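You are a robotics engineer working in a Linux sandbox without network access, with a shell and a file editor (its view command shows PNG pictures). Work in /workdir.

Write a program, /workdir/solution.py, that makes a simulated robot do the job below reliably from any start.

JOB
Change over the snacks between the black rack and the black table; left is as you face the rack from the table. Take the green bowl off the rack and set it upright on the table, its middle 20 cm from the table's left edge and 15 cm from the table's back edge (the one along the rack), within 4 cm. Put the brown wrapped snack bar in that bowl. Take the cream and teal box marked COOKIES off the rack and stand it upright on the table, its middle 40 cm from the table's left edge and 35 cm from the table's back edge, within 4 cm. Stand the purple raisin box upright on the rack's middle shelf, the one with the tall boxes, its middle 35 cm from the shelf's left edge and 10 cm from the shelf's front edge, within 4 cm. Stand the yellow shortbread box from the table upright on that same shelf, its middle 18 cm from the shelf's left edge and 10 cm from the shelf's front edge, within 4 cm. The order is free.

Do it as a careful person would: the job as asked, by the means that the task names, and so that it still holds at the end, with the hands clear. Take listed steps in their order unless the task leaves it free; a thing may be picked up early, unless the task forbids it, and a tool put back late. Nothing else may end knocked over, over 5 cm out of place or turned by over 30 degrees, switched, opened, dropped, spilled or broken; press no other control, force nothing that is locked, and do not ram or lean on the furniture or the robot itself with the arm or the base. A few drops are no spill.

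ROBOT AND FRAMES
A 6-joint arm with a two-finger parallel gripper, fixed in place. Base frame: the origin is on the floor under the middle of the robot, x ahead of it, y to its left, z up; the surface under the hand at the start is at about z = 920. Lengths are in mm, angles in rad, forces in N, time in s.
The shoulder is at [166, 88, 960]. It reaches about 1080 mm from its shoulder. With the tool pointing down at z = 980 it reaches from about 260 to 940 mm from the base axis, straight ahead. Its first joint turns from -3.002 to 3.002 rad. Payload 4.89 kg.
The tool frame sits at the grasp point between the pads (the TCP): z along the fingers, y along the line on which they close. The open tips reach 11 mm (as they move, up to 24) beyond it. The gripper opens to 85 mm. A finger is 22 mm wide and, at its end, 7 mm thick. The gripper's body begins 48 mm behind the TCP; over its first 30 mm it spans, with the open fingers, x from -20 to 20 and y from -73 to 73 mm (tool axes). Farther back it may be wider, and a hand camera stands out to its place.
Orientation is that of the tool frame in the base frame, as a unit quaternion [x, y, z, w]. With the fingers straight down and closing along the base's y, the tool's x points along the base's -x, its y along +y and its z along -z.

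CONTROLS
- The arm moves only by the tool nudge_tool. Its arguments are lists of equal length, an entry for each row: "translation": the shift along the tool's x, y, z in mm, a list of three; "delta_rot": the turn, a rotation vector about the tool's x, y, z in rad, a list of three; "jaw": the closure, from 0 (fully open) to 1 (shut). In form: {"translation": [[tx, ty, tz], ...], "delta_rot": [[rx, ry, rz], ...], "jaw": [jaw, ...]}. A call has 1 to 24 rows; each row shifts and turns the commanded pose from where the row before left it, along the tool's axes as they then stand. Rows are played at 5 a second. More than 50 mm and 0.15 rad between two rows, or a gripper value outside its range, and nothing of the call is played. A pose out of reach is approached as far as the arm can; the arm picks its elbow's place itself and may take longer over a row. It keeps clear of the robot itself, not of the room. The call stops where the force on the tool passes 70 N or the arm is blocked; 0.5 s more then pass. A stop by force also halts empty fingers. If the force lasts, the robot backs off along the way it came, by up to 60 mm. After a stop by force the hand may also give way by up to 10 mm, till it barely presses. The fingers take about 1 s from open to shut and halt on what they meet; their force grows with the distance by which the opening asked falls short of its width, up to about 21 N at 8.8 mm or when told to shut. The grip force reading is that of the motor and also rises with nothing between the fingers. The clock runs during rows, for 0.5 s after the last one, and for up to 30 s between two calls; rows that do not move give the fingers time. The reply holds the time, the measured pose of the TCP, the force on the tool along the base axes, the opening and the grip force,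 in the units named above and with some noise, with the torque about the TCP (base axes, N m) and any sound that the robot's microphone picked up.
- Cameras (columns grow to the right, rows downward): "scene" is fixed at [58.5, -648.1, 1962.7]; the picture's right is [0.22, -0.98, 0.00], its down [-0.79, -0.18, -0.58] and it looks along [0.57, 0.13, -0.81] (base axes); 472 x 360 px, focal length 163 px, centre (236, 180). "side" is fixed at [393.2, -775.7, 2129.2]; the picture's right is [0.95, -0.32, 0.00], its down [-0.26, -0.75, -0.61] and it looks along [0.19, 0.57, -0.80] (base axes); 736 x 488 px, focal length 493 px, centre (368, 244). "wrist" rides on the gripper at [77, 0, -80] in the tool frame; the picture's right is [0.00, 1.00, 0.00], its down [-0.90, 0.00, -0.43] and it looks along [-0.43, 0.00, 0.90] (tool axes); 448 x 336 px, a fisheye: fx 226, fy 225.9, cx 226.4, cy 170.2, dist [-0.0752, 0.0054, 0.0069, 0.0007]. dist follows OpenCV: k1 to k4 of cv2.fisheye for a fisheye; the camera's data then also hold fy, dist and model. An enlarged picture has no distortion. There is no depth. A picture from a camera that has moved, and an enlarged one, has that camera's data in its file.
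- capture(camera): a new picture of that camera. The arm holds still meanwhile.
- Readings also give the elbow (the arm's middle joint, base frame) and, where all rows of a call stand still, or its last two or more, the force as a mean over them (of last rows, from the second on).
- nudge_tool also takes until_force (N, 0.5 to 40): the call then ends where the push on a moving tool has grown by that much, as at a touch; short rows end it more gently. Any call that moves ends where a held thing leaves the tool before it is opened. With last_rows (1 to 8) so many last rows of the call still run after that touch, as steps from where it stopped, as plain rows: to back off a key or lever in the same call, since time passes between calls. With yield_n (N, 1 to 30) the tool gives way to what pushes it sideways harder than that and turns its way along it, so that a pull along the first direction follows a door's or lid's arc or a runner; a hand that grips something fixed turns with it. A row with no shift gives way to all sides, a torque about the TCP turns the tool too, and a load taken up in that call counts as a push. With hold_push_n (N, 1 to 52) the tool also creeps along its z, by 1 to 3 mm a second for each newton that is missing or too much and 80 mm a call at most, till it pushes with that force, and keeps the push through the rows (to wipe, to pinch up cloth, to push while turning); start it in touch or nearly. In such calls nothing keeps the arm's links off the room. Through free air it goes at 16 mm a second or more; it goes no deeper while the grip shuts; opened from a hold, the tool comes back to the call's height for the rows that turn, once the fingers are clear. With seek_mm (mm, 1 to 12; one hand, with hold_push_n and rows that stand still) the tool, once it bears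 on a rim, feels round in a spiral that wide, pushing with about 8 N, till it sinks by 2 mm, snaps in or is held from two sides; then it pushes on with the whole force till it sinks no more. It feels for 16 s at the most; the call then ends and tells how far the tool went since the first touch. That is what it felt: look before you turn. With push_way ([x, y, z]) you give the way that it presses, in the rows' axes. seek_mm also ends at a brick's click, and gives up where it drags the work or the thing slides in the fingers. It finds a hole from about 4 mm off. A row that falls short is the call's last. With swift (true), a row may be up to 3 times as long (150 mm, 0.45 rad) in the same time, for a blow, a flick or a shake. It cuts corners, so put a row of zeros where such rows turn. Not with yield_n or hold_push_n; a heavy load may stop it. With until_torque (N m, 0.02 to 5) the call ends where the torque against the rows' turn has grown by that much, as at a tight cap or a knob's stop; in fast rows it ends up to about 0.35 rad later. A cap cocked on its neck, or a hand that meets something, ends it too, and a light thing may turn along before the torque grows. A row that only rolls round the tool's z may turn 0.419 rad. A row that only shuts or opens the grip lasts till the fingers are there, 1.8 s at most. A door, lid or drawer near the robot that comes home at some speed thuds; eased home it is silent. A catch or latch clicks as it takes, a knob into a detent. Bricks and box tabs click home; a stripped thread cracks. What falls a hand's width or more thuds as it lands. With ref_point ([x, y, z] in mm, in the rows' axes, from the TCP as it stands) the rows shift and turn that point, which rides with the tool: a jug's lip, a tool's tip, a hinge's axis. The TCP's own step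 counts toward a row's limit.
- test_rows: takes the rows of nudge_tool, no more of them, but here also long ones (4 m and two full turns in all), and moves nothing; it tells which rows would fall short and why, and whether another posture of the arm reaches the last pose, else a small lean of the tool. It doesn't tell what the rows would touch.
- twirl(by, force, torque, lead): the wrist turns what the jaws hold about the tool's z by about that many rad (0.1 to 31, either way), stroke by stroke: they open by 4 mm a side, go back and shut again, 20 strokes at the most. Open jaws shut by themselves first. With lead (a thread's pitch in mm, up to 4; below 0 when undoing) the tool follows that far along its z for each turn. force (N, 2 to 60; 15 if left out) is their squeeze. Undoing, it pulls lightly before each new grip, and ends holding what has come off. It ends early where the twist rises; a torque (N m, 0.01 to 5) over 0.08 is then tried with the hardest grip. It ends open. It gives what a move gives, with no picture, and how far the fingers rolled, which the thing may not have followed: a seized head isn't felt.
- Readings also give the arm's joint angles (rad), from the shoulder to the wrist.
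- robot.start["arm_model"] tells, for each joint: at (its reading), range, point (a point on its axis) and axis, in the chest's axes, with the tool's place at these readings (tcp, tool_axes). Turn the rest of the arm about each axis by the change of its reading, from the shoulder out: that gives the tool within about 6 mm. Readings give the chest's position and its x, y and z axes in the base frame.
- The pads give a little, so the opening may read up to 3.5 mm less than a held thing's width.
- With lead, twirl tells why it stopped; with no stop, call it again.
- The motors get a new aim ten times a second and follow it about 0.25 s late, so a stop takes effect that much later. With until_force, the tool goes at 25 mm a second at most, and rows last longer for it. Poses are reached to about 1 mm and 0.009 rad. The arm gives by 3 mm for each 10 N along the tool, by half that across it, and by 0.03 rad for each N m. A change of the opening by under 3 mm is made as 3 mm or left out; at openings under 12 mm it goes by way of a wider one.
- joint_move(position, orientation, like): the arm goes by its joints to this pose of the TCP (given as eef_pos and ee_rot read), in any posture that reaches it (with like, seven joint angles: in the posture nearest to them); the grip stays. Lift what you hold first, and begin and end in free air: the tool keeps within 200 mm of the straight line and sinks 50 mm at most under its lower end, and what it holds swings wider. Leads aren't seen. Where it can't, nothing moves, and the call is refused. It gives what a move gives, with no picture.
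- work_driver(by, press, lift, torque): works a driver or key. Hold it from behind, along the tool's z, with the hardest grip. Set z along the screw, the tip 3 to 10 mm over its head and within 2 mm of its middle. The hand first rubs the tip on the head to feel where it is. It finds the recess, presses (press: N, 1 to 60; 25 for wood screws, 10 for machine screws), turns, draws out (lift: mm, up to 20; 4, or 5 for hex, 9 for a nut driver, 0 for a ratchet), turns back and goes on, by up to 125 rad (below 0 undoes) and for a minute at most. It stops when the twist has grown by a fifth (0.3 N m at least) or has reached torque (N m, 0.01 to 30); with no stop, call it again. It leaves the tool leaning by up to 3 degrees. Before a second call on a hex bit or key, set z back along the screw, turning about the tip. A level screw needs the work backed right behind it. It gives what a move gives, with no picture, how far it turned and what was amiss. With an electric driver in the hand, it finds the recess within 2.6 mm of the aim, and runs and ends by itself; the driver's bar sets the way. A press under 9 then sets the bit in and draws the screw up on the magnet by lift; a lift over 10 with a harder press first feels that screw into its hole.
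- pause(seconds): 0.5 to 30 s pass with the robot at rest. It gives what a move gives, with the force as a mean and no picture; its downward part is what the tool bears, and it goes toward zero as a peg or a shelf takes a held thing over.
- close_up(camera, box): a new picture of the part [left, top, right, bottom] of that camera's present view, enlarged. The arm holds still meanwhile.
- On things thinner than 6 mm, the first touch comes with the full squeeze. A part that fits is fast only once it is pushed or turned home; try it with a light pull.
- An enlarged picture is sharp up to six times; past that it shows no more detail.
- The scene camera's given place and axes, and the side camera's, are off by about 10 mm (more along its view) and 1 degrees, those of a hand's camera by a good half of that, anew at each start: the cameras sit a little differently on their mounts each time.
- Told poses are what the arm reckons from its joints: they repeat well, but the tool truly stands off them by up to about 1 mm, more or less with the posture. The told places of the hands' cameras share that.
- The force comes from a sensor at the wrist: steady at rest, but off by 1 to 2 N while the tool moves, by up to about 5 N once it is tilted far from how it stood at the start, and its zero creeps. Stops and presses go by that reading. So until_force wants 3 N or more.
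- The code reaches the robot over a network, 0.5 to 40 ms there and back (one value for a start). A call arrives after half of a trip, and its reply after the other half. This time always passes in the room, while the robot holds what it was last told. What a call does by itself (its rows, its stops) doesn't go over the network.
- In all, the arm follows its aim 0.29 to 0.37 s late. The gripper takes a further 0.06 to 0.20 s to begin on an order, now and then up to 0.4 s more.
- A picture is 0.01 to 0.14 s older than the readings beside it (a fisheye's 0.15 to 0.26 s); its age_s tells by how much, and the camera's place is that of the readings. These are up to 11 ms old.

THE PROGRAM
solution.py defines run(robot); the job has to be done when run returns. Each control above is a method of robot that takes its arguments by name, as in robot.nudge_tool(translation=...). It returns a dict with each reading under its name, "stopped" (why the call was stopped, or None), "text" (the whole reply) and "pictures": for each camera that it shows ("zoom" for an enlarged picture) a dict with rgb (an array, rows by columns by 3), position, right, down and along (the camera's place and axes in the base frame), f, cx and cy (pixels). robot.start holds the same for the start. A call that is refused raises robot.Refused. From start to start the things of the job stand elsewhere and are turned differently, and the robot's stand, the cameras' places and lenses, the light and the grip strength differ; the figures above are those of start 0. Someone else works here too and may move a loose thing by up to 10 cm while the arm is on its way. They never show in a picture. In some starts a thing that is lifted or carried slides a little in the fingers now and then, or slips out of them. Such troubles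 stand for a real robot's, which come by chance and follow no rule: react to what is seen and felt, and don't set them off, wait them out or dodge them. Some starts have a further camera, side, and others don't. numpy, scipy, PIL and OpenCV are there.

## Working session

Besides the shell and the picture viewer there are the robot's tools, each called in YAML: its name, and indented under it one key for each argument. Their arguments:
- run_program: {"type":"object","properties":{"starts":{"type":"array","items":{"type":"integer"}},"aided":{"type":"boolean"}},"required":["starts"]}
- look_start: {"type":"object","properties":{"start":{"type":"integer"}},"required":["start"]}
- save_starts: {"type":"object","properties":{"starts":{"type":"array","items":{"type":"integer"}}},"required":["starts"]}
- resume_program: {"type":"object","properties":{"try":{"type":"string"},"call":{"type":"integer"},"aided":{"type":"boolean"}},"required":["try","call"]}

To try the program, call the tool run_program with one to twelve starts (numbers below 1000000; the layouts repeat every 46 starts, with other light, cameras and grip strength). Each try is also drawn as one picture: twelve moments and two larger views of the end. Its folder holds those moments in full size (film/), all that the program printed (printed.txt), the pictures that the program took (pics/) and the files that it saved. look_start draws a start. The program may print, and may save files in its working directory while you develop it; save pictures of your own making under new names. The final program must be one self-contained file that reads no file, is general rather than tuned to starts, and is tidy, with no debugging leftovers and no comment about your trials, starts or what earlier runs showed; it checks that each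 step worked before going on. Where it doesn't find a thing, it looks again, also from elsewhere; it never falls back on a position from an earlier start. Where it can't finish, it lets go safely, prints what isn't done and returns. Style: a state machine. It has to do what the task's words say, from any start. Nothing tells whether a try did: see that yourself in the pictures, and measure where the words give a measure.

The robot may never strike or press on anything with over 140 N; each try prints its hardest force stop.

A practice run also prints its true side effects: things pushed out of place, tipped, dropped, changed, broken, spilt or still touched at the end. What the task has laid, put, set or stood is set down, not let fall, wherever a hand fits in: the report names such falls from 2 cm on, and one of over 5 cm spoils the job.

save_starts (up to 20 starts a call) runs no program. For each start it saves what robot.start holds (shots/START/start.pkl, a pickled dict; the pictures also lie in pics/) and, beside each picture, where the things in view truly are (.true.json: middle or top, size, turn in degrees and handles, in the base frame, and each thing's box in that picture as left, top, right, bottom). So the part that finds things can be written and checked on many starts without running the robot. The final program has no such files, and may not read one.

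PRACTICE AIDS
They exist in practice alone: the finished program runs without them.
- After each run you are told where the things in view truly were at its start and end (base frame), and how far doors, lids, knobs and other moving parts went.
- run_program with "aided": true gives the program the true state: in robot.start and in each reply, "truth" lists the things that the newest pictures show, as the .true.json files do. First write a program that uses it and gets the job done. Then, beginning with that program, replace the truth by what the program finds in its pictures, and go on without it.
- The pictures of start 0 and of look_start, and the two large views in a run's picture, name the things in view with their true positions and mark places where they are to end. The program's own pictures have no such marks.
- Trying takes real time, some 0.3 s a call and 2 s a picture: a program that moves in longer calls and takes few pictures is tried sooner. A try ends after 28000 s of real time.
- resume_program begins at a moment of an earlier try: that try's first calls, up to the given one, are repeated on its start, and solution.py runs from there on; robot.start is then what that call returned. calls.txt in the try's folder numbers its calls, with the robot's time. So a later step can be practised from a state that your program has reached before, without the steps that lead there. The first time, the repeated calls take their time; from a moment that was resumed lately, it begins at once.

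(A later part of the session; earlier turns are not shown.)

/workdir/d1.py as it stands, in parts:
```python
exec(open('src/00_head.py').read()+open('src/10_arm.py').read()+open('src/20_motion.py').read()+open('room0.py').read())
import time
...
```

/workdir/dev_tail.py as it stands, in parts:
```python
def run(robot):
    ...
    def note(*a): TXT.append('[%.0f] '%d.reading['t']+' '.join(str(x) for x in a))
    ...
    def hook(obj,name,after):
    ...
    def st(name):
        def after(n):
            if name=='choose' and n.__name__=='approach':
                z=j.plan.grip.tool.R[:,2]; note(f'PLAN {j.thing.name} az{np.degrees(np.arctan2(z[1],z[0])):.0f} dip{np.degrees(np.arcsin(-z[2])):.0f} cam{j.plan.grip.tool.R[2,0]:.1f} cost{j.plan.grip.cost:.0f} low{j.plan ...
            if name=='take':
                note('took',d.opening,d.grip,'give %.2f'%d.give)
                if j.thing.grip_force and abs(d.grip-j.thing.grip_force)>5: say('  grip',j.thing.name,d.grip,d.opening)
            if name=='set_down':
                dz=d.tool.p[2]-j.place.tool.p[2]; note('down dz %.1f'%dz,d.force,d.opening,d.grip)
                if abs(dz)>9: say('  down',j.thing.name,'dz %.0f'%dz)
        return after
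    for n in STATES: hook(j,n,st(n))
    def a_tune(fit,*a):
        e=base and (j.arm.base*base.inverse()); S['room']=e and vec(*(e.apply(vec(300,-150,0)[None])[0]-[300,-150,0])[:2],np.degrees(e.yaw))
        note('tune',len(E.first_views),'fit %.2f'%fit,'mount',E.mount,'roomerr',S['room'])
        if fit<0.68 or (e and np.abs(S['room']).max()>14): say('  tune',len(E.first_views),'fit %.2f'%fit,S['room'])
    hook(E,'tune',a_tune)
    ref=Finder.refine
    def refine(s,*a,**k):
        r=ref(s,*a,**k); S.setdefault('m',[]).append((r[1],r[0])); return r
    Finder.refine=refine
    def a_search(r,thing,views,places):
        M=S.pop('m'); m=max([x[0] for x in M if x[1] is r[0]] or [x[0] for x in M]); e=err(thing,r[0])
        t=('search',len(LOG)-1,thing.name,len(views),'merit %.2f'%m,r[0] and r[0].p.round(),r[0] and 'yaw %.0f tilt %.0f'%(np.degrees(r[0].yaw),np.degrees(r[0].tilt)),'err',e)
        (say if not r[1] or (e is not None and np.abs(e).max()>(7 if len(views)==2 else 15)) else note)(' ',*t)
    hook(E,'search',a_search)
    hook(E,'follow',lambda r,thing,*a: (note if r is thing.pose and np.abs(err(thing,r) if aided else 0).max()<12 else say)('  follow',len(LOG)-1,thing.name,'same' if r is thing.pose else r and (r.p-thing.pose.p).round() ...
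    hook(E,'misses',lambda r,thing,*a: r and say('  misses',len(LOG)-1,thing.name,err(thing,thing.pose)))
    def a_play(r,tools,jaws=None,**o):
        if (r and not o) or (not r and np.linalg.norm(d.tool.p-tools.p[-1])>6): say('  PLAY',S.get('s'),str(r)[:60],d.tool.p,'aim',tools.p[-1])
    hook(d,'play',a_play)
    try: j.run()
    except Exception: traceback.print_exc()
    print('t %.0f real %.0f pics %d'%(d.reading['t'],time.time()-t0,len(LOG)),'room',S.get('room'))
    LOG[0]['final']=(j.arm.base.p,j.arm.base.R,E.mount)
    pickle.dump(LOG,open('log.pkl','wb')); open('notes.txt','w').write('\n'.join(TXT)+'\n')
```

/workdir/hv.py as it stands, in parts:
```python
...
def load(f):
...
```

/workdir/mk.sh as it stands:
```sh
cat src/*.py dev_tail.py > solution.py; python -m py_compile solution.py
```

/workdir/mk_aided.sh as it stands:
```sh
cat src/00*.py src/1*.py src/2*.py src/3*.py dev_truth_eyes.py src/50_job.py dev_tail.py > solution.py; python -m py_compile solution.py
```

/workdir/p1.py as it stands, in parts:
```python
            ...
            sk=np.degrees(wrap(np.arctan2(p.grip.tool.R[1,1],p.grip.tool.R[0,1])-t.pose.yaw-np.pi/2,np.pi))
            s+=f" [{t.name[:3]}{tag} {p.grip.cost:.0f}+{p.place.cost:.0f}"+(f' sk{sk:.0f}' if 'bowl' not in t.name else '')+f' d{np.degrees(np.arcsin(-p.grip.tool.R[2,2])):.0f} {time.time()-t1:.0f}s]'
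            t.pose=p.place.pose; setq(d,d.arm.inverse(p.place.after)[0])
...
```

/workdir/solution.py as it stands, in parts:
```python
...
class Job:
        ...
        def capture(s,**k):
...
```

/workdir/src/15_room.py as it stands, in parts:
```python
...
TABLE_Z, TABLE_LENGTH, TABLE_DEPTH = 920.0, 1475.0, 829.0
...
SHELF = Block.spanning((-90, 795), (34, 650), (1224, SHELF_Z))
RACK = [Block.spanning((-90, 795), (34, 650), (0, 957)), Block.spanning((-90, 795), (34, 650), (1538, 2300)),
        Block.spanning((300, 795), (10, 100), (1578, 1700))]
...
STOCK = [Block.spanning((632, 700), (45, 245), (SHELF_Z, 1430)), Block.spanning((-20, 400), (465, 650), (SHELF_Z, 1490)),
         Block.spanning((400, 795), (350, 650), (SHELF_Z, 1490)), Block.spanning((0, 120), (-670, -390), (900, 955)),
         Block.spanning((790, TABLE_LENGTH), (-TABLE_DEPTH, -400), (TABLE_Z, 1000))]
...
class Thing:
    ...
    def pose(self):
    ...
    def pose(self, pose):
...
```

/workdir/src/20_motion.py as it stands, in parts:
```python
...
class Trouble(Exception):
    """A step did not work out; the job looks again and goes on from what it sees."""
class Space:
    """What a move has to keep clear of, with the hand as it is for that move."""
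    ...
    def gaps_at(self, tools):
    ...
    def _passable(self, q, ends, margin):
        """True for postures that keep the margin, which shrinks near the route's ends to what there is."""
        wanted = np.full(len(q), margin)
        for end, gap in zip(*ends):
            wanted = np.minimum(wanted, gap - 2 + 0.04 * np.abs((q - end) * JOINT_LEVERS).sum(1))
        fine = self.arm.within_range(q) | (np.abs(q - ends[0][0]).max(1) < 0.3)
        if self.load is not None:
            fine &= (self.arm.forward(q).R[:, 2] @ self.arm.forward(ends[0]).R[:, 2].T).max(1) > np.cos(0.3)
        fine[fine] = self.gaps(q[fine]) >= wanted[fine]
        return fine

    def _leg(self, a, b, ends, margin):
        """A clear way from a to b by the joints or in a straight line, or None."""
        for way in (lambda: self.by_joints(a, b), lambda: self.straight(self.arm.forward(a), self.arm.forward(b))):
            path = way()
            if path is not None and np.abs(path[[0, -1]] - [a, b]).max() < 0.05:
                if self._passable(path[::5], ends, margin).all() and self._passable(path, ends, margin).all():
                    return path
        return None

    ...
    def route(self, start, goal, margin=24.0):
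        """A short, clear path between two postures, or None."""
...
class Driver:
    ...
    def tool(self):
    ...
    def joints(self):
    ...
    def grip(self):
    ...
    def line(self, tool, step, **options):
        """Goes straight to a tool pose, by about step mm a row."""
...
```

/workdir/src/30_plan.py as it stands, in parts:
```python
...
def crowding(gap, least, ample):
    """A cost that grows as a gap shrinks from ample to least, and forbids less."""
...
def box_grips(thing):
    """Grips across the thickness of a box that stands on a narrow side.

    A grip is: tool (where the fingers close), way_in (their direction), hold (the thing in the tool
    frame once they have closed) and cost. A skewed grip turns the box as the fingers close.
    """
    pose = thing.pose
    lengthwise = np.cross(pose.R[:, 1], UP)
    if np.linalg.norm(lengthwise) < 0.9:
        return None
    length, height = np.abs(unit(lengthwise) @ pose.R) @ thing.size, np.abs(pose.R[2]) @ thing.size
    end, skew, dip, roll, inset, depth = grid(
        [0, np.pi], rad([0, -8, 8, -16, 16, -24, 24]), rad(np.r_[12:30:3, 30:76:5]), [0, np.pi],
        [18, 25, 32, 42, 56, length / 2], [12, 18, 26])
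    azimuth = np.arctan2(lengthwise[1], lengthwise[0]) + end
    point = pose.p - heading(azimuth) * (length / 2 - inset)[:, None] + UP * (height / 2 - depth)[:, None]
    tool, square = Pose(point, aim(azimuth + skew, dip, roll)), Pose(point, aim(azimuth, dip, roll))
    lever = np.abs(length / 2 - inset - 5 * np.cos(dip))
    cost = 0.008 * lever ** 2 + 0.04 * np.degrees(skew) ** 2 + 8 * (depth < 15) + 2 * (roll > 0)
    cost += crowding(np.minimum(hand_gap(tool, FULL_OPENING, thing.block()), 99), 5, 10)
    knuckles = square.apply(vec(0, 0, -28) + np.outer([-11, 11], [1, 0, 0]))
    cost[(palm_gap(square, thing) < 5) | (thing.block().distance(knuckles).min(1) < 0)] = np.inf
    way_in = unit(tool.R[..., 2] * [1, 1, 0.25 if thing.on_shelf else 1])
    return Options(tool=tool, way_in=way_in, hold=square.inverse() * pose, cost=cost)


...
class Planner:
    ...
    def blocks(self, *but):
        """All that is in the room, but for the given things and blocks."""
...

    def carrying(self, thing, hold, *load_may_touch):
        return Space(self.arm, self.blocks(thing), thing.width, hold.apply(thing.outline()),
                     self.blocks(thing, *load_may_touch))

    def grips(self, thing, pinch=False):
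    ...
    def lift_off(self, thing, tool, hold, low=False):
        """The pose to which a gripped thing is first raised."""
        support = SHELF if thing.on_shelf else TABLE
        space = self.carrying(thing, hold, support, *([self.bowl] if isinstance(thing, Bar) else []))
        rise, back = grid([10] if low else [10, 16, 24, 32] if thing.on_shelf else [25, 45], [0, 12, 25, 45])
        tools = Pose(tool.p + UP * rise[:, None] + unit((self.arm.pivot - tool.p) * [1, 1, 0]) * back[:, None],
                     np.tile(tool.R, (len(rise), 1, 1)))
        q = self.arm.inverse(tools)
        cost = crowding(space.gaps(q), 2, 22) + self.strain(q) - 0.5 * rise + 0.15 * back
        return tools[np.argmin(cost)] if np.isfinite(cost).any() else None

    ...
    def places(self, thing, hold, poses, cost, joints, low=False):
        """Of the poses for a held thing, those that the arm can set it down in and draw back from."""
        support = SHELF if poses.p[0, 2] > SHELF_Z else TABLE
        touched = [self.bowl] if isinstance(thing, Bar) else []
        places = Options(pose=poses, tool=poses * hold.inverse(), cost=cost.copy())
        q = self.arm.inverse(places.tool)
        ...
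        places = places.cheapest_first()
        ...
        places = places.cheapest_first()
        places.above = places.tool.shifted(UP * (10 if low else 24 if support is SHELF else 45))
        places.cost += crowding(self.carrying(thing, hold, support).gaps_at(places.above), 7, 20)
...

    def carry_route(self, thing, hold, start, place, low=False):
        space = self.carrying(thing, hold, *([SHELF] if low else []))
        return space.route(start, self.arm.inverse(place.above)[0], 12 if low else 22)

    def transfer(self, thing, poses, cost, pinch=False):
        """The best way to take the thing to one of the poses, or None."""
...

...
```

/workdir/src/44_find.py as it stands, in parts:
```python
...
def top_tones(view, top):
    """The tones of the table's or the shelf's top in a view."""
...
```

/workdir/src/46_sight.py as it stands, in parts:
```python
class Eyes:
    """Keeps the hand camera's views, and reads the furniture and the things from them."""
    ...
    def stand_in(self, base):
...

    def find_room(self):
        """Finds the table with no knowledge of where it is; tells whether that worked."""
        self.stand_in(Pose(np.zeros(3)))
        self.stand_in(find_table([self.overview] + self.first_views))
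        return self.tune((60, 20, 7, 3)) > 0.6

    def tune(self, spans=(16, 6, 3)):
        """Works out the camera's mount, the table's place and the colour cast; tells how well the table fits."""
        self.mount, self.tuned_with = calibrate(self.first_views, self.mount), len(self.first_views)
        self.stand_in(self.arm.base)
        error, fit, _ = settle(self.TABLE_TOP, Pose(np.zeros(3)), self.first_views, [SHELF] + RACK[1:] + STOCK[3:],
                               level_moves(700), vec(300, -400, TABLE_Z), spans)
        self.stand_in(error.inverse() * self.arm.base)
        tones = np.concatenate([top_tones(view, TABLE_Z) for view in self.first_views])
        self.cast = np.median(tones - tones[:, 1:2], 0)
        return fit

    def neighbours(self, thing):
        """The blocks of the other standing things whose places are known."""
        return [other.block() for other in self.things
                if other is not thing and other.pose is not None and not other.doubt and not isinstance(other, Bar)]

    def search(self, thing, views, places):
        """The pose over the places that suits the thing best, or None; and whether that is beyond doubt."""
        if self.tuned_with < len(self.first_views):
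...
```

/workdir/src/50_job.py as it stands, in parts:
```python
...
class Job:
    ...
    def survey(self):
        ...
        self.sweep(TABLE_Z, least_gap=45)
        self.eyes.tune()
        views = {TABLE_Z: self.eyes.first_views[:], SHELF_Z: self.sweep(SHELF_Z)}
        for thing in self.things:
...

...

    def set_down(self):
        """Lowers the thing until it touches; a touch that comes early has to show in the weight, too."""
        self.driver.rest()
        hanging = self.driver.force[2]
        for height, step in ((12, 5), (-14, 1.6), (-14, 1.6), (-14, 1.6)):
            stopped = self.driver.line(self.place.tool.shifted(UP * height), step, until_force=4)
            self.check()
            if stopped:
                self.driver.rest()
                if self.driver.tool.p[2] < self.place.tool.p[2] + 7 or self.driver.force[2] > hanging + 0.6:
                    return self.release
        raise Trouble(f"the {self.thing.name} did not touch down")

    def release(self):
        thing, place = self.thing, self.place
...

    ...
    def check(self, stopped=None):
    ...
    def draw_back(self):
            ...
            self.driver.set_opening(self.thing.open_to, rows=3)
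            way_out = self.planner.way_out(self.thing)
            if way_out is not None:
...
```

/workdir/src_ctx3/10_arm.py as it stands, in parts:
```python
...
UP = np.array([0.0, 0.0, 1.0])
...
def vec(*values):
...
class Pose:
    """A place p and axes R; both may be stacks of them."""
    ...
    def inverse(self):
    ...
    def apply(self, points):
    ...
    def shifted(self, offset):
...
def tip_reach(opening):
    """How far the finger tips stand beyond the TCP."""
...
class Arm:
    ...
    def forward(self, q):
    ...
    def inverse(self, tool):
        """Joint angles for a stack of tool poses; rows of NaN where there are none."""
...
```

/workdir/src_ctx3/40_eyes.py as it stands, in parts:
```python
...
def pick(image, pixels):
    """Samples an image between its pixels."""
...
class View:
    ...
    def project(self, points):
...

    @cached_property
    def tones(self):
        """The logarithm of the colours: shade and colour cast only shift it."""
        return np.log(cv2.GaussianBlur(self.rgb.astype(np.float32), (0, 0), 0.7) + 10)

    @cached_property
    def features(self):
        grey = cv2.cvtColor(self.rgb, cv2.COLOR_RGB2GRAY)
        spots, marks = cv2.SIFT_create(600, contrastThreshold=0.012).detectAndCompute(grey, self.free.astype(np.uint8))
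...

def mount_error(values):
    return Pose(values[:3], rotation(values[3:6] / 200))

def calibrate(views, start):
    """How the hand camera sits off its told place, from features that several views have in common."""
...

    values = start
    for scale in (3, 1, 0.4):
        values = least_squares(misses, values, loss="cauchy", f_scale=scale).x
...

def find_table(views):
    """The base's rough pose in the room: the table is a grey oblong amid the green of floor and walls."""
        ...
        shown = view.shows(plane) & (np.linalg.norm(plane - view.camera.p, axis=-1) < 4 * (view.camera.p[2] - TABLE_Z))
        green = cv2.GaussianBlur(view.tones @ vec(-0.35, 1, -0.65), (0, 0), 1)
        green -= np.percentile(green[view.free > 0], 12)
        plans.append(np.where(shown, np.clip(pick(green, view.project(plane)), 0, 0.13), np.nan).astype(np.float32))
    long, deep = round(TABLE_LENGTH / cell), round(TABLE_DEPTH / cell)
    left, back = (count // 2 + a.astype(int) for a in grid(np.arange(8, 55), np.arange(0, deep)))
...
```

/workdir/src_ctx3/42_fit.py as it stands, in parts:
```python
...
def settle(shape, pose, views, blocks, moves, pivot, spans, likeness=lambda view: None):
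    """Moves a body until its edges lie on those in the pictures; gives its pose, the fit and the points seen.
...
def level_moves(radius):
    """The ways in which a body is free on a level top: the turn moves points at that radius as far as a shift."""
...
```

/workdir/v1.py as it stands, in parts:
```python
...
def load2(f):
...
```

```bash
cd /workdir && python - <<'EOF'
def sub(f,a,b):
    s=open(f).read(); assert s.count(a)==1,(f,a,s.count(a)); open(f,'w').write(s.replace(a,b))
def between(f,a,b,new):
    s=open(f).read(); i=s.index(a); j=s.index(b,i); open(f,'w').write(s[:i]+new+s[j:])
f='src/40_eyes.py'
between(f,"    values = start\n","def find_table",'''    def solved(values, scales):
        for scale in scales:
            result = least_squares(misses, values, bounds=(-MOUNT_LIMITS, MOUNT_LIMITS), loss="cauchy", f_scale=scale)
            values = result.x
        return result

    results = solved(np.zeros(6), (3, 1, 0.4)), solved(np.zeros(6), (0.8, 0.4)), solved(0.99 * start, (0.4,))
    return min(results, key=lambda result: result.cost).x


''')
sub(f,"def mount_error(values):\n","MOUNT_LIMITS = vec(24, 24, 24, 8, 8, 8)\n\n\ndef mount_error(values):\n    \"\"\"A shift, and a turn given by how far it moves a point 200 mm away.\"\"\"\n")
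sub(f,'''    @cached_property
    def features(self):''','''    @cached_property
    def greenness(self):
        """How much greener each pixel is than the greyest parts of the picture."""
        green = cv2.GaussianBlur(self.tones @ np.float32([-0.35, 1, -0.65]), (0, 0), 1)
        return green - np.float32(np.percentile(green[self.free > 0], 12))

    @cached_property
    def features(self):''')
between(f,"        green = cv2.GaussianBlur(view.tones @ vec","    long, deep",'''        green = np.clip(pick(view.greenness, view.project(plane)), 0, 0.13)
        plans.append(np.where(shown, green, np.nan).astype(np.float32))
''')
f='src/46_sight.py'
between(f,"    def find_room(","    def neighbours(",'''    def find_room(self):
        """Finds the table with no knowledge of where it is; tells whether that worked."""
        self.stand_in(Pose(np.zeros(3)))
        self.stand_in(find_table([self.overview] + self.first_views))
        return self.fit_table() > 0.68

    def fit_table(self):
        """Puts the table's edges on those in the pictures; tells how well they fit."""
        fits = [settle(self.TABLE_TOP, Pose(np.zeros(3)), self.first_views, [SHELF] + RACK[1:] + STOCK[3:],
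                       level_moves(700), vec(300, -400, TABLE_Z), spans, lambda view: 1 - np.clip(view.greenness * 10, 0, 1))
                for spans in ((50, 18, 7, 3), (16, 6, 3))]
        error, fit, _ = max(fits, key=lambda fit: fit[1])
        self.stand_in(error.inverse() * self.arm.base)
        return fit

    def tune(self):
        """Works out the camera's mount, the table's place and the colour cast; tells whether all agree."""
        self.mount, self.tuned_with = calibrate(self.first_views, self.mount), len(self.first_views)
        self.stand_in(self.arm.base)
        tones = np.concatenate([top_tones(view, TABLE_Z) for view in self.first_views])
        self.cast = np.median(tones - tones[:, 1:2], 0)
        return self.fit_table() > 0.76

''')
EOF
cat > r6.py <<'EOF'
from v1 import *
np.set_printoptions(precision=1)
def Er(b,base):
    e=b*base.inverse(); return vec(*(e.apply(vec(300,-150,0)[None])[0]-[300,-150,0])[:2],np.degrees(e.yaw))
class D: pass
def job(f):
    L,V,mine,m,base=load2(f[5:]); d=D(); d.reading=L[0]['start']; d.arm=Arm(d.reading); d.opening=85
    E=Eyes(d,[]); ft=E.fit_table; F=[]
    E.fit_table=lambda: F.append(ft()) or F[-1]
    E.first_views=V[:5]; E.find_room(); o='%s %.2f'%(Er(d.arm.base,base),F[-1])
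    for n in (8,11,16):
        t=time.time(); E.first_views=V[:n]; E.stand_in(d.arm.base); E.tune(); o+=' | %.0f %s %.2f'%(np.abs(E.mount-m).max(),Er(d.arm.base,base),F[-1])
    return f[-8:]+' '+o+' %.1fs'%(time.time()-t)
if __name__=='__main__':
    from multiprocessing import Pool
    print('\n'.join(Pool(2).map(job,sorted(glob.glob('runs/02[56]_*')))))
EOF
python r6.py; for s in 119 128; do grep -v "tune\|merit [12]" runs/026_start$s/notes.txt | cut -c1-150|head -32; done; grep -B3 -A3 PLAY runs/026_start101/notes.txt | cut -c1-150
```

```text
5_start0 [ 1.3 -5.1 -0.3] 0.88 | 1 [-0.6  0.2  0.1] 1.00 | 0 [-0.6  0.2  0.1] 1.01 | 0 [-0.6  0.2  0.1] 1.02 1.7s
5_start3 [1.4 2.6 1. ] 0.99 | 3 [-0.2 -0.   0.1] 1.06 | 1 [-0.2 -0.   0.1] 1.05 | 0 [-0.2 -0.   0.1] 1.05 2.0s
start101 [2.3 3.6 0.1] 0.97 | 1 [-0.7  0.6  0.1] 1.04 | 1 [-0.7  0.6  0.1] 1.03 | 0 [-0.7  0.6  0.1] 1.04 1.6s
start110 [ 1.8 10.   0.5] 0.93 | 1 [ 1.8  1.7 -0.2] 1.06 | 1 [ 1.8  1.7 -0.2] 1.06 | 0 [ 1.8  1.7 -0.2] 1.07 1.7s
start113 [ 0.2 -3.4 -0.6] 0.99 | 1 [-2.6 -0.7  0.1] 1.04 | 1 [-2.6 -0.7  0.1] 1.04 | 0 [-2.6 -0.7  0.1] 1.03 2.1s
start119 [-0.7 -2.6 -0.3] 0.87 | 1 [ 0.5 -2.5  0.3] 0.99 | 1 [ 0.5 -2.5  0.3] 1.00 | 0 [ 1.7 -1.4  0.1] 1.00 2.1s
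start127 [ 8.5 -1.8  0. ] 0.92 | 1 [0.1 1.2 0. ] 1.03 | 0 [0.1 1.2 0. ] 1.03 | 0 [0.1 1.2 0. ] 1.03 1.4s
start128 [11.2 -8.6 -0.7] 0.78 | 1 [ 0.4 -0.6  0. ] 1.02 | 1 [ 0.4 -0.6  0. ] 1.02 | 0 [ 0.4 -0.6  0. ] 1.02 1.4s
start129 [-0.   2.8  0.1] 0.98 | 0 [-0.   2.8  0.1] 1.03 | 0 [-0.   2.8  0.1] 1.03 | 0 [ 0.8  1.6 -0.1] 1.04 1.6s
start131 [16.6 20.1 -0.8] 0.76 | 4 [ 0.1  1.1 -0.1] 1.01 | 1 [ 0.1  1.1 -0.1] 1.03 | 0 [ 0.1  1.1 -0.1] 1.03 2.1s
start135 [-2.5 -8.8 -0.5] 0.90 | 1 [-0.  -0.8  0.1] 1.00 | 1 [-0.  -0.8  0.1] 1.01 | 0 [-0.  -0.8  0.1] 1.00 1.6s
start137 [ 2.8  0.5 -0.2] 0.96 | 1 [-0.9  3.2  0. ] 0.99 | 1 [-0.9  3.2  0. ] 0.99 | 0 [-0.9  3.2  0. ] 1.00 1.6s
_start93 [ 0.1 -0.5 -0.2] 0.91 | 1 [-0.9  2.2  0. ] 1.05 | 1 [-0.9  2.2  0. ] 1.05 | 0 [-0.9  2.2  0. ] 1.05 1.6s
_start96 [ 3.2 -0.8  0.4] 0.93 | 3 [-0.2 -3.5  0. ] 0.96 | 1 [-0.2 -3.5  0. ] 0.97 | 0 [-0.2 -3.5  0. ] 0.97 1.5s
[90] PLAN green bowl az90 dip42 cam-0.0 cost30 lowFalse to [ 200. -150.  944.]
[99]   follow 13 green bowl same err [ 0.1 -1.5  0. ]
[104] took 4.5 39.8 give 0.27
[125] down dz -1.5 [ 1.9  1.6 -1.5] 4.5 40.1
[187] PLAN shortbread box az-73 dip45 cam-0.7 cost8 lowFalse to [  99.  139. 1302.]
[194]   follow 20 shortbread box same err [ 1.7  1.5 -0.2]
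[202] took 41.6 13.8 give 0.27
[222] down dz 6.6 [-0.4 -0.5  1.3] 41.3 11.5
[252] PLAN cookie box az92 dip20 cam0.9 cost88 lowTrue to [ 300.  135. 1327.]
[260]   follow 25 cookie box same err [ 0.3 -0.2  0.7]
[272] took 38.1 14.0 give 0.27
[277]   PLAY carry stopped in row 14: the held thing left the tool; the command [ 431.8  116.1 1341.1] aim [ 422.3  114.6 1340. ]
[308] PLAN cookie box az84 dip27 cam-0.9 cost21 lowFalse to [ 400. -350.  982.]
[313]   follow 30 cookie box same err [-0.6 -0.5 -0.8]
[321] took 33.2 11.9 give 0.27
[361] down dz 35.9 [1.6 1.1 0.1] 33.2 11.2
[361]   down cookie box dz 36
[394] PLAN raisin box az-144 dip30 cam-0.9 cost6 lowFalse to [ 269.  139. 1332.]
[403]   follow 35 raisin box same err [-0.1  1.3  0.3]
[412] took 33.2 17.1 give 0.27
[440] down dz 0.5 [-0.1 -0.6  2. ] 33.2 17.2
[489] PLAN snack bar az-73 dip90 cam-0.0 cost0 lowFalse to [ 194. -149.  964.]
[500]   follow 42 snack bar same err [-0.6 -0.3 -0.2]
[507] took 33.6 11.7 give 0.27
[516]   follow 43 green bowl same err [1.7 2.5 0. ]
[524] down dz -5.3 [ 0.7 -0.   0.1] 33.6 11.0
[94] PLAN green bowl az70 dip59 cam-0.0 cost8 lowFalse to [ 200. -150.  944.]
[103]   follow 13 green bowl same err [0.8 2.2 0. ]
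[108] took 3.9 41.1 give 0.28
[125] down dz 7.7 [ 0.9 -0.2 -0.4] 2.8 38.8
[161] PLAN cookie box az71 dip10 cam-1.0 cost100 lowTrue to [ 300.  135. 1327.]
[168]   follow 18 cookie box same err [ 0.6 -0.2  0.8]
[175]   PLAY take stopped in row 3: the held thing left the tool; the commande [ 512.2   84.4 1309.1] aim [ 512.7   84.8 1308.7]
[182] took 36.8 11.7 give 0.28
[186]   PLAY carry stopped in row 11: the held thing left the tool; the command [ 432.1   84.6 1331.4] aim [ 275.    66.4 1319.6]
[233] PLAN cookie box az73 dip12 cam1.0 cost23 lowFalse to [ 400. -350.  982.]
[239]   follow 23 cookie box same err [-0.4  0.1 -0.8]
[249] took 31.5 15.0 give 0.28
[273] down dz 14.6 [-2.  -0.5 -2. ] 32.0 14.0
[273]   down cookie box dz 15
[311] PLAN shortbread box az88 dip45 cam-0.7 cost8 lowFalse to [  99.  139. 1302.]
[318]   follow 28 shortbread box same err [-0.4  1.4 -0. ]
[326] took 41.2 16.1 give 0.28
[342] down dz 16.0 [-1.7 -0.6 -0.8] 40.7 12.3
[342]   down shortbread box dz 16
[374] PLAN raisin box az81 dip21 cam-0.9 cost3 lowFalse to [ 269.  139. 1332.]
[384]   follow 33 raisin box same err [ 0.6 -1.9 -0.5]
[394] took 33.6 9.1 give 0.28
[410] down dz 7.7 [-1.4 -0.3 -3.5] 34.0 9.2
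[466] PLAN snack bar az-28 dip65 cam0.4 cost46 lowFalse to [ 188. -156.  964.]
[474]   follow 40 snack bar same err [-0.1 -1.2  0.5]
[487] took 33.6 15.2 give 0.28
[487]   grip snack bar 15.2 33.6
[500]   follow 41 green bowl same err [-0.4 -1.2  0. ]
[508] down dz -4.9 [ 0.4  1.1 -0.2] 33.6 15.4
[163] PLAN cookie box az-9 dip21 cam-0.9 cost57 lowFalse to [ 400. -350.  982.]
[174]   follow 18 cookie box same err [-1.7 -1.2  0.4]
[181] took 33.6 12.9 give 0.40
[195]   PLAY carry None [ 456.1 -217.8 1232.9] aim [ 400. -287. 1063.]
[208] down dz -0.8 [-2.  -1.3  1.7] 33.6 13.0
[239]   search 20 cookie box 2 merit 1.99 [ 401. -355.  982.] yaw 90 tilt 0 err [ 0.3 -1.6  1. ]
[253]   search 22 shortbread box 2 merit 2.16 [ 556. -305.  958.] yaw 93 tilt 0 err [-0.1  2.5 -0.8]
```

```bash
cd /workdir && awk '$2>318 && $2<364' runs/026_start119/calls.txt | tr '\n' ';'; cat > peek.py <<'EOF'
def run(robot):
    import numpy as np
    from scipy.spatial.transform import Rotation
    r=robot.pause(seconds=0.5)
    for c in ('wrist',):
        r2=robot.capture(camera=c)
    R=Rotation.from_quat(r['ee_rot']).as_matrix()
    print({k:r[k] for k in ('eef_pos','opening','grasp_force','wrist_force','ft_torque')})
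    for t in r2['truth']:
        if 'centre' in t and np.linalg.norm(np.array(t['centre'])-r['eef_pos'])<150: print(t['name'],((np.array(t['centre'])-r['eef_pos'])@R).round(),t['tilt'],t['foot_top_z'])
EOF
cp peek.py solution.py
```

```text
143 319.2 s nudge_tool;144 321.1 s nudge_tool;145 323.7 s nudge_tool;146 329.4 s nudge_tool;147 334.7 s nudge_tool;148 340.0 s nudge_tool;149 341.0 s pause;150 342.3 s nudge_tool;151 343.3 s pause;152 344.5 s nudge_tool;153 345.5 s pause;154 346.6 s nudge_tool;155 347.6 s pause;156 348.7 s nudge_tool;157 349.7 s pause;158 351.6 s nudge_tool;159 353.1 s nudge_tool;160 354.1 s pause;161 355.5 s nudge_tool;162 356.5 s pause;163 357.6 s nudge_tool;164 358.6 s pause;165 359.7 s nudge_tool;166 360.7 s pause;167 363.4 s nudge_tool;
```

resume_program:
  try: "026_start119"
  call: 149
  aided: true

```text
start 119: the program ran to its end; ended at 342 s after 2 calls; force stops 0; side effects: cookie box is still touched; picture: runs/027_start119/film.png
truly, at the start (base frame, mm): bowl middle [930.0, 161.0, 1290.0], turned -142.0 degrees; black table top [744.0, -623.0, 920.0], turned -45.0 degrees; cookie box middle [979.0, -36.0, 1327.0], turned 101.0 degrees; raisin box middle [439.0, -193.0, 987.0], turned -17.0 degrees; rack's box shelf top [1012.0, 189.0, 1265.0], turned -45.0 degrees; shortbread box middle [710.0, -403.0, 957.0], turned 62.0 degrees; snack bar middle [687.0, -209.0, 931.0], turned -118.0 degrees
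truly, at the end (base frame, mm): bowl middle [551.0, -49.0, 945.0], turned -34.0 degrees; black table top [744.0, -623.0, 920.0], turned -45.0 degrees; cookie box middle [560.0, -330.0, 989.0], turned -154.0 degrees; raisin box middle [439.0, -193.0, 987.0], turned -17.0 degrees; rack's box shelf top [1012.0, 189.0, 1265.0], turned -45.0 degrees; shortbread box middle [683.0, 225.0, 1302.0], turned -135.0 degrees; snack bar middle [687.0, -209.0, 931.0], turned -118.0 degrees; camera power brick middle [219.0, -226.0, 935.0], turned -45.0 degrees; camera low-voltage lead middle [244.0, -121.0, 913.0]
truly, parts that move: pastry box flap turns from 0 (shut) to 170 (open) degrees: -0 at the start, -0 to -0 on the way, -0 at the end
{'eef_pos': [600.0, -310.4, 1071.5], 'opening': 33.2, 'grasp_force': 11.4, 'wrist_force': [3.3, -0.4, -1.4], 'ft_torque': [-0.02, 0.3, -0.04]}
cookie box [53.  1. 77.] 5 [920.0, 1057.0]
```

resume_program:
  try: "026_start119"
  call: 145
  aided: true

```text
start 119: the program ran to its end; ended at 325 s after 2 calls; force stops 0; side effects: cookie box is still touched; picture: runs/028_start119/film.png
truly, at the start (base frame, mm): bowl middle [930.0, 161.0, 1290.0], turned -142.0 degrees; black table top [744.0, -623.0, 920.0], turned -45.0 degrees; cookie box middle [979.0, -36.0, 1327.0], turned 101.0 degrees; raisin box middle [439.0, -193.0, 987.0], turned -17.0 degrees; rack's box shelf top [1012.0, 189.0, 1265.0], turned -45.0 degrees; shortbread box middle [710.0, -403.0, 957.0], turned 62.0 degrees; snack bar middle [687.0, -209.0, 931.0], turned -118.0 degrees
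truly, at the end (base frame, mm): bowl middle [551.0, -49.0, 945.0], turned -34.0 degrees; black table top [744.0, -623.0, 920.0], turned -45.0 degrees; cookie box middle [966.0, 25.0, 1332.0], turned 40.0 degrees; raisin box middle [439.0, -193.0, 987.0], turned -17.0 degrees; rack's box shelf top [1012.0, 189.0, 1265.0], turned -45.0 degrees; shortbread box middle [683.0, 225.0, 1302.0], turned -135.0 degrees; snack bar middle [687.0, -209.0, 931.0], turned -118.0 degrees; mug middle [825.0, -20.0, 1614.0], turned -98.0 degrees; bowl middle [947.0, -126.0, 1602.0], turned -45.0 degrees; kettle corn box middle [1081.0, -184.0, 1345.0], turned 41.0 degrees; mug middle [1060.0, -254.0, 1613.0], turned -97.0 degrees; tomato cracker box middle [1171.0, 231.0, 1361.0], turned 45.0 degrees; pastry box middle [1244.0, 162.0, 1360.0], turned 45.0 degrees; ginger biscuit box middle [1128.0, 338.0, 1325.0], turned 50.0 degrees
truly, parts that move: pastry box flap turns from 0 (shut) to 170 (open) degrees: -0 at the start, -0 to -0 on the way, -0 at the end
{'eef_pos': [928.9, -6.1, 1402.3], 'opening': 33.6, 'grasp_force': 10.2, 'wrist_force': [-1.9, -0.2, -0.5], 'ft_torque': [-0.26, 0.17, -0.26]}
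cookie box [41.  1. 75.] 1 [1268.0, 1396.0]
```

resume_program:
  try: "026_start119"
  call: 146
  aided: true

```text
start 119: the program ran to its end; ended at 331 s after 2 calls; force stops 0; side effects: cookie box is still touched; picture: runs/029_start119/film.png
truly, at the start (base frame, mm): bowl middle [930.0, 161.0, 1290.0], turned -142.0 degrees; black table top [744.0, -623.0, 920.0], turned -45.0 degrees; cookie box middle [979.0, -36.0, 1327.0], turned 101.0 degrees; raisin box middle [439.0, -193.0, 987.0], turned -17.0 degrees; rack's box shelf top [1012.0, 189.0, 1265.0], turned -45.0 degrees; shortbread box middle [710.0, -403.0, 957.0], turned 62.0 degrees; snack bar middle [687.0, -209.0, 931.0], turned -118.0 degrees
truly, at the end (base frame, mm): bowl middle [551.0, -49.0, 945.0], turned -34.0 degrees; black table top [744.0, -623.0, 920.0], turned -45.0 degrees; cookie box middle [858.0, -234.0, 1410.0], turned -17.0 degrees; raisin box middle [439.0, -193.0, 987.0], turned -17.0 degrees; shortbread box middle [683.0, 225.0, 1302.0], turned -135.0 degrees; snack bar middle [687.0, -209.0, 931.0], turned -118.0 degrees; bowl middle [947.0, -126.0, 1602.0], turned -45.0 degrees; mug middle [825.0, -20.0, 1614.0], turned -98.0 degrees; mug middle [1060.0, -254.0, 1613.0], turned -97.0 degrees; kettle corn box middle [1081.0, -184.0, 1345.0], turned 41.0 degrees
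{'eef_pos': [812.5, -220.2, 1481.4], 'opening': 33.6, 'grasp_force': 10.2, 'wrist_force': [-1.9, -0.3, 0.9], 'ft_torque': [0.24, 0.3, 0.09]}
cookie box [41.  1. 75.] 2 [1344.0, 1475.0]
```

resume_program:
  try: "026_start119"
  call: 147
  aided: true

```text
start 119: the program ran to its end; ended at 336 s after 2 calls; force stops 0; side effects: cookie box is still touched; picture: runs/030_start119/film.png
truly, at the start (base frame, mm): bowl middle [930.0, 161.0, 1290.0], turned -142.0 degrees; black table top [744.0, -623.0, 920.0], turned -45.0 degrees; cookie box middle [979.0, -36.0, 1327.0], turned 101.0 degrees; raisin box middle [439.0, -193.0, 987.0], turned -17.0 degrees; rack's box shelf top [1012.0, 189.0, 1265.0], turned -45.0 degrees; shortbread box middle [710.0, -403.0, 957.0], turned 62.0 degrees; snack bar middle [687.0, -209.0, 931.0], turned -118.0 degrees
truly, at the end (base frame, mm): bowl middle [551.0, -49.0, 945.0], turned -34.0 degrees; black table top [744.0, -623.0, 920.0], turned -45.0 degrees; cookie box middle [632.0, -331.0, 1156.0], turned -101.0 degrees; raisin box middle [439.0, -193.0, 987.0], turned -17.0 degrees; rack's box shelf top [1012.0, 189.0, 1265.0], turned -45.0 degrees; shortbread box middle [683.0, 225.0, 1302.0], turned -135.0 degrees; snack bar middle [687.0, -209.0, 931.0], turned -118.0 degrees
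{'eef_pos': [638.2, -295.9, 1232.6], 'opening': 33.6, 'grasp_force': 10.2, 'wrist_force': [0.1, -0.4, -1.7], 'ft_torque': [0.27, -0.03, 0.14]}
cookie box [41.  2. 74.] 11 [1080.0, 1232.0]
```

```bash
cd /workdir && cat > peek2.py <<'EOF'
MORE=0
def run(robot):
    import numpy as np
    from scipy.spatial.transform import Rotation
    r=robot.start
    jaw=1-(34.8-13*0.243-MORE)/85
    def show(tag):
        r2=robot.capture(camera='wrist'); R=Rotation.from_quat(r['ee_rot']).as_matrix()
        t=[t for t in r2['truth'] if t['name']=='cookie box'][0]
        print(tag,r['eef_pos'][2],r['opening'],r['grasp_force'],r['wrist_force'],r['ft_torque'],(np.array(t['centre'])-r['eef_pos']).round(),t['tilt'],t['foot_top_z'])
    if MORE: r=robot.nudge_tool(translation=[[0,0,0]]*3,delta_rot=[[0,0,0]]*3,jaw=[jaw]*3)
    show('grip')
    for k in range(6):
        R=Rotation.from_quat(r['ee_rot']).as_matrix()
        r=robot.nudge_tool(translation=[(R.T@[0,0,6.0]).tolist()],delta_rot=[[0,0,0]],jaw=[jaw]); show(k)
EOF
cp peek2.py solution.py
```

```text
(no output)
```

resume_program:
  try: "026_start119"
  call: 144
  aided: true

```text
start 119: the program ran to its end; ended at 327 s after 13 calls; force stops 0; side effects: cookie box is still touched; picture: runs/031_start119/film.png
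truly, at the start (base frame, mm): bowl middle [930.0, 161.0, 1290.0], turned -142.0 degrees; black table top [744.0, -623.0, 920.0], turned -45.0 degrees; cookie box middle [979.0, -36.0, 1327.0], turned 101.0 degrees; raisin box middle [439.0, -193.0, 987.0], turned -17.0 degrees; rack's box shelf top [1012.0, 189.0, 1265.0], turned -45.0 degrees; shortbread box middle [710.0, -403.0, 957.0], turned 62.0 degrees; snack bar middle [687.0, -209.0, 931.0], turned -118.0 degrees
truly, at the end (base frame, mm): bowl middle [551.0, -49.0, 945.0], turned -34.0 degrees; black table top [744.0, -623.0, 920.0], turned -45.0 degrees; cookie box middle [967.0, 26.0, 1344.0], turned 40.0 degrees; raisin box middle [439.0, -193.0, 987.0], turned -17.0 degrees; rack's box shelf top [1012.0, 189.0, 1265.0], turned -45.0 degrees; shortbread box middle [683.0, 225.0, 1302.0], turned -135.0 degrees; snack bar middle [687.0, -209.0, 931.0], turned -118.0 degrees; mug middle [825.0, -20.0, 1614.0], turned -98.0 degrees; bowl middle [947.0, -126.0, 1602.0], turned -45.0 degrees; kettle corn box middle [1081.0, -184.0, 1345.0], turned 41.0 degrees; mug middle [1060.0, -254.0, 1613.0], turned -97.0 degrees; tomato cracker box middle [1171.0, 231.0, 1361.0], turned 45.0 degrees; pastry box middle [1244.0, 162.0, 1360.0], turned 45.0 degrees; ginger biscuit box middle [1128.0, 338.0, 1325.0], turned 50.0 degrees
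truly, parts that move: pastry box flap turns from 0 (shut) to 170 (open) degrees: -0 at the start, -0 to -0 on the way, -0 at the end
grip 1371.5 33.2 11.4 [-0.8, -0.3, 5.2] [-0.24, 0.16, -0.21] [ 43.  36. -44.] 0 [1265.0, 1389.0]
0 1375.7 33.2 11.2 [-2.1, 0.0, 0.2] [-0.33, 0.22, -0.3] [ 43.  36. -45.] 0 [1269.0, 1393.0]
1 1382.1 33.2 11.5 [-1.8, 0.1, 0.0] [-0.33, 0.23, -0.29] [ 43.  36. -44.] 0 [1276.0, 1400.0]
2 1389.7 33.2 11.3 [-1.9, 0.5, 2.2] [-0.27, 0.25, -0.22] [ 38.  33. -63.] 0 [1265.0, 1389.0]
3 1394.7 33.2 10.4 [-1.9, 0.0, 0.1] [-0.31, 0.2, -0.29] [ 39.  32. -63.] 0 [1269.0, 1394.0]
4 1400.5 33.2 10.8 [-1.5, -0.1, -0.1] [-0.29, 0.22, -0.23] [ 39.  32. -62.] 0 [1276.0, 1400.0]
5 1406.6 33.2 11.2 [-1.7, 0.1, -0.7] [-0.25, 0.13, -0.28] [ 38.  32. -63.] 0 [1282.0, 1406.0]
```

```bash
cd /workdir && cat > ed.py <<'EOF'
def sub(f,a,b):
    f='/workdir/src/'+f; s=open(f).read(); assert s.count(a)==1,(f,a,s.count(a)); open(f,'w').write(s.replace(a,b))
def between(f,a,b,new):
    f='/workdir/src/'+f; s=open(f).read(); i=s.index(a); j=s.index(b,i); open(f,'w').write(s[:i]+new+s[j:])
EOF
python - <<'EOF'
from ed import *
f='30_plan.py'
sub(f,"[18, 25, 32, 42, 56, length / 2], [12, 18, 26])","[18, 24, 32, 42, 56, length / 2], [12, 20, 30, 40, 50])")
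sub(f,"    cost = 0.008 * lever ** 2 + 0.04 * np.degrees(skew) ** 2 + 8 * (depth < 15) + 2 * (roll > 0)\n",
"    bite = depth + tip_reach(thing.width) * np.sin(dip) + 11 * np.cos(dip)\n    cost = 0.008 * lever ** 2 + 0.04 * np.degrees(skew) ** 2 + np.maximum(60 - bite, 0) + 2 * (roll > 0)\n")
sub(f,'''    def carrying(self, thing, hold, *load_may_touch):
        return Space(self.arm, self.blocks(thing), thing.width, hold.apply(thing.outline()),
                     self.blocks(thing, *load_may_touch))
''','''    def carrying(self, thing, hold, *load_may_touch, sag=0.0):
        """The space for the hand with a thing in it, which may have slid down in the fingers by sag."""
        outline = thing.outline()
        outline[outline[:, 2] < 0] -= UP * sag
        return Space(self.arm, self.blocks(thing), thing.width, hold.apply(outline), self.blocks(thing, *load_may_touch))
''')
sub(f,"[10] if low else [10, 16, 24, 32] if thing.on_shelf else [25, 45], [0, 12, 25, 45])","[10] if low else [10, 16, 24, 32, 42, 52], [0, 12, 25, 45])")
between(f,"        places.above = places.tool.shifted(UP * (10","        way_out =",'''        rises, raised = vec(10) if low else vec(52, 40, 26), self.carrying(thing, hold, support)
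        costs = [crowding(raised.gaps_at(places.tool.shifted(UP * rise)), 7, 20) + 0.6 * (rises[0] - rise) for rise in rises]
        places.above = places.tool.shifted(np.outer(rises[np.argmin(costs, 0)], UP))
        places.cost += np.min(costs, 0)
''')
between(f,"        space = self.carrying(thing, hold, *([SHELF] if low","    def transfer(",'''        goal = self.arm.inverse(place.above)[0]
        if low:
            return self.carrying(thing, hold, SHELF).route(start, goal, 12)
        for sag in (24, 0):
            path = self.carrying(thing, hold, sag=sag).route(start, goal, 22)
            if path is not None:
                return path
        return None

''')
f='20_motion.py'
sub(f,'''        if self.load is not None:
            fine &= (self.arm.forward(q).R[:, 2] @ self.arm.forward(ends[0]).R[:, 2].T).max(1) > np.cos(0.3)
''','''        if self.load is not None:
            fine &= self._carried_well(self.arm.forward(q), self.arm.forward(ends[0]))
''')
sub(f,'''    def _leg(''','''    def _carried_well(self, tools, ends):
        """True where the load leans no more than at the route's ends, and is not out over the floor."""
        leans = np.arccos(np.clip(tools.R[:, 2] @ ends.R[:, 2].T, -1, 1)).sum(1)
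        middle = self.load.mean(0, keepdims=True)
        left = min(ends.apply(middle)[:, 0, 0].min() - 10, 70)
        return (leans < np.arccos(min(ends.R[0, 2] @ ends.R[1, 2], 1)) + 0.24) & (tools.apply(middle)[:, 0, 0] > left)

    def _leg(''')
f='50_job.py'
between(f,"    def set_down(","    def release(",'''    def set_down(self):
        """Lowers the thing until it touches; a touch that comes early has to come twice."""
        touched_at = -np.inf
        for height, step in ((20, 5), *[(-14, 1.8)] * 4):
            stopped = self.driver.line(self.place.tool.shifted(UP * height), step, until_force=4)
            self.check()
            if stopped:
                height = self.driver.tool.p[2] - self.place.tool.p[2]
                if height < 7 or abs(height - touched_at) < 2.5:
                    return self.release
                touched_at = height
        raise Trouble(f"the {self.thing.name} did not touch down")

''')
sub(f,'''        self.eyes.tune()
        views =''','''        self.room_found = self.eyes.tune()
        if not self.room_found:
            raise Trouble("the table is not where it seemed to be")
        views =''')
EOF
python - <<'EOF'
s=open('/workdir/dev_tail.py').read()
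s=s.replace("hook(E,'tune',a_tune)","hook(E,'fit_table',a_tune)").replace("if fit<0.68 or (e and np.abs(S['room']).max()>14)","if fit<(0.75 if len(E.first_views)<6 else .92) or (e and np.abs(S['room']).max()>(25 if len(E.first_views)<6 else 6))")
s=s.replace("d.tool.p,'aim',tools.p[-1])","d.tool.p,'aim',tools.p[-1],'' if r else (d.joints.round(2).tolist(),d.reading['text'][-300:]))")
s=s.replace("    hook(d,'play',a_play)","    hook(d,'play',a_play)\n    hook(d,'set_opening',lambda r,o,**k: S.get('s')=='take' and note('   ask %.1f'%o,d.opening,d.grip))")
s=s.replace("if abs(dz)>9:","if abs(dz)>12:")
open('/workdir/dev_tail.py','w').write(s)
s=open('/workdir/p1.py').read()
s=s.replace("""{time.time()-t1:.0f}s]'""","""' +(f' h{p.place.above.p[2]-p.place.tool.p[2]:.0f}' if p.place.pose.p[2]>1200 else '')+(f' D{t.pose.p[2]+t.size[2]/2-p.grip.tool.p[2]:.0f}' if 'box' in t.name else '')+f' {time.time()-t1:.0f}s]'""")
open('/workdir/p1.py','w').write(s)
EOF
time OMP_NUM_THREADS=1 sh p1b.sh; cat p1a.txt p1b.txt | sort -n | sed 's/ [0-9]*s\]/]/g; s/\[gre[^]]*\]//; s/\[sna[^]]*\]//; s/ sk-\?0//g' | cut -c1-190
```

```text
0:  [coo 27+5 d27  D50] [sho 27+7 sk8 d30  h52 D40] [rai 6+6 d21  h52 D50]  8s
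1:  [cooPINCH 45+26 sk-38 d20  h10 D79] [coo 24+9 d15  D50] [sho 27+6 sk8 d30  h52 D40] [rai 29+21 d30  h26 D20]  7s
2:  [coo 27+7 d27  D50] [sho 34+61 sk-16 d50  h26 D12] [rai 3+6 d15  h52 D50]  5s
3:  [coo 24+7 d15  D50] [sho 24+6 d30  h52 D40] [rai 3+7 d15  h52 D50]  5s
4:  [cooPINCH 63+24 sk-48 d12  h10 D62] [coo 24+9 d15  D50] [sho 37+7 d30  h52 D20] [rai 12+7 sk8 d27  h52 D40]  14s
5:  [coo 27+8 d27  D50] [sho 27+6 sk-8 d30  h52 D40] [rai 3+7 d15  h52 D50]  4s
6:  [coo 24+6 d15  D50] [sho 27+6 sk-8 d30  h52 D40] [rai 7+7 d27  h52 D40]  5s
7:  [coo 24+7 d15  D50] [sho 39+6 sk-8 d40  h52 D20] [rai 6+6 d24  h52 D40]  5s
8:  [coo 27+5 d27  D40] [sho 27+24 d45  h26 D12] [rai 6+6 d24  h52 D40]  4s
9:  [coo 54+4 sk24 d27  D50] [sho 34+7 sk-16 d30  h52 D40] [rai 29+7 sk24 d27  h52 D40]  10s
10:  [cooki NO] [sho 24+6 d30  h52 D40] [cooki NO] [rai 6+7 d24  h52 D50] [cooki NO]  [cooki NO] STUCK 3s
11:  [coo 27+4 d27  D40] [sho 35+6 d40  h52 D20] [rai 3+7 d15  h52 D50]  10s
12:  [cooPINCH 34+24 sk-28 d18  h10 D79] [coo 24+7 d15  D50] [sho 35+25 sk-8 d45  h26 D12] [rai 6+5 d21  h52 D50]  4s
13:  [coo 26+7 sk-8 d15  D50] [sho 46+60 sk16 d50  h26 D12] [rai 3+6 d15  h52 D50]  3s
14:  [coo 27+4 d27  D50] [sho 24+7 d30  h52 D40] [rai 6+7 d30  h52 D50]  4s
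15:  [coo 32+5 sk-8 d15  D50] [sho 27+6 sk8 d30  h52 D40] [rai 6+7 sk-8 d15  h52 D50]  4s
16:  [cooPINCH 30+30 sk-22 d15  h10 D79] [coo 24+7 d15  D50] [shoPARK 17+20 d65  D20] [sho 35+7 d40  h52 D20] [rai 9+7 sk8 d27  h52 D40]  25s
17:  [cooPINCH 45+30 sk-37 d18  h10 D79] [coo 24+7 d15  D50] [sho 24+6 d30  h52 D40] [rai 6+6 d24  h52 D50]  4s
18:  [cooPINCH 64+31 sk48 d22  h10 D40] [coo 24+7 d15  D50] [sho 24+6 d30  h52 D40] [rai 3+6 d15  h52 D50]  5s
19:  [coo 27+4 d27  D40] [sho 27+25 d45  h26 D12] [rai 3+7 d15  h52 D50]  4s
20:  [coo 24+6 d15  D50] [sho 24+7 d30  h52 D40] [rai 27+35 sk-8 d35  h26 D20]  7s
21:  [cooPINCH 36+24 sk-30 d18  h10 D79] [coo 24+7 d15  D50] [sho 27+7 sk8 d30  h52 D40] [rai 16+6 sk16 d24  h52 D40]  5s
22:  [cooPINCH 37+18 sk-33 d22  h10 D79] [coo 24+7 d15  D50] [sho 24+6 d30  h52 D40] [rai 10+5 sk-8 d24  h52 D40]  6s
23:  [coo 27+4 d27  D50] [sho 27+6 sk8 d30  h52 D40] [rai 6+6 d24  h52 D50]  4s
24:  [coo 28+4 d30  D50] [sho 25+25 d45  h26 D12] [rai 3+6 d15  h52 D50]  4s
25:  [coo 27+4 d27  D50] [sho 24+7 d30  h52 D40] [rai 3+7 d15  h52 D50]  7s
26:  [coo 27+5 d27  D40] [sho 24+6 d30  h52 D40] [rai 6+7 d27  h52 D40]  6s
27:  [cooki NO] [sho 24+7 d30  h52 D40] [cooPINCH 83+25 sk-52 d12  h10 D62] [coo 24+7 d15  D50] [rai 10+7 sk8 d27  h52 D40]  18s
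28:  [coo 24+6 d15  D50] [sho 24+6 d30  h52 D40] [rai 6+9 d27  h52 D40]  4s
29:  [coo 27+4 d27  D50] [sho 25+25 d45  h26 D12] [rai 6+6 sk-8 d15  h52 D50]  4s
30:  [coo 31+5 sk-8 d15  D50] [sho 24+6 d30  h52 D40] [rai 3+6 d15  h52 D50]  4s
31:  [coo 25+7 d15  D50] [sho 32+7 sk8 d21  h52 D40] [rai 6+6 d24  h52 D50]  6s
32:  [coo 27+5 d27  D50] [sho 24+6 d30  h52 D40] [rai 6+5 d24  h52 D50]  7s
33:  [coo 24+7 d15  D50] [sho 24+6 d30  h52 D40] [rai 6+7 d24  h52 D50]  5s
34:  [coo 24+6 d15  D50] [sho 24+6 d30  h52 D40] [rai 3+7 d15  h52 D50]  5s
35:  [coo 47+6 sk-24 d15  D50] [sho 27+6 sk-8 d30  h52 D40] [rai 16+6 sk-16 d24  h52 D50]  7s
36:  [cooPINCH 89+32 sk-55 d12  h10 D79] [coo 24+7 d15  D50] [sho 24+6 d30  h52 D40] [rai 3+7 d15  h52 D50]  5s
37:  [coo 53+9 sk24 d27  D50] [sho 27+60 sk-8 d50  h26 D12] [rai 6+7 d27  h52 D40]  14s
38:  [coo 24+6 d15  D50] [sho 24+6 d30  h52 D40] [rai 3+7 d15  h52 D50]  4s
39:  [cooPINCH 42+27 sk-35 d15  h10 D79] [coo 24+7 d15  D50] [sho 24+6 d30  h52 D40] [rai 6+5 d24  h52 D40]  5s
40:  [coo 27+5 d27  D40] [sho 38+6 sk16 d21  h52 D40] [rai 28+18 sk16 d30  h40 D30]  5s
41:  [coo 27+5 d27  D40] [sho 24+6 d30  h52 D40] [rai 3+7 d15  h52 D50]  4s
42:  [cooPINCH 37+18 sk-33 d22  h10 D79] [coo 24+7 d15  D50] [sho 24+7 d30  h52 D40] [rai 8+6 sk8 d24  h52 D50]  6s
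43:  [cooPINCH 43+20 sk-38 d20  h10 D79] [coo 24+7 d15  D50] [sho 24+6 d30  h52 D40] [rai 29+5 sk24 d24  h52 D40]  5s
44:  [coo 26+6 sk-8 d15  D50] [sho 24+7 d30  h52 D40] [rai 6+7 d24  h52 D40]  5s
45:  [coo 24+7 d15  D50] [sho 24+7 d30  h52 D40] [rai 23+7 sk16 d12  h52 D50]  4s
real	2m26.317s
user	4m42.509s
sys	0m3.635s
```

```bash
cd /workdir && sh mk.sh
```

```text
(no output)
```

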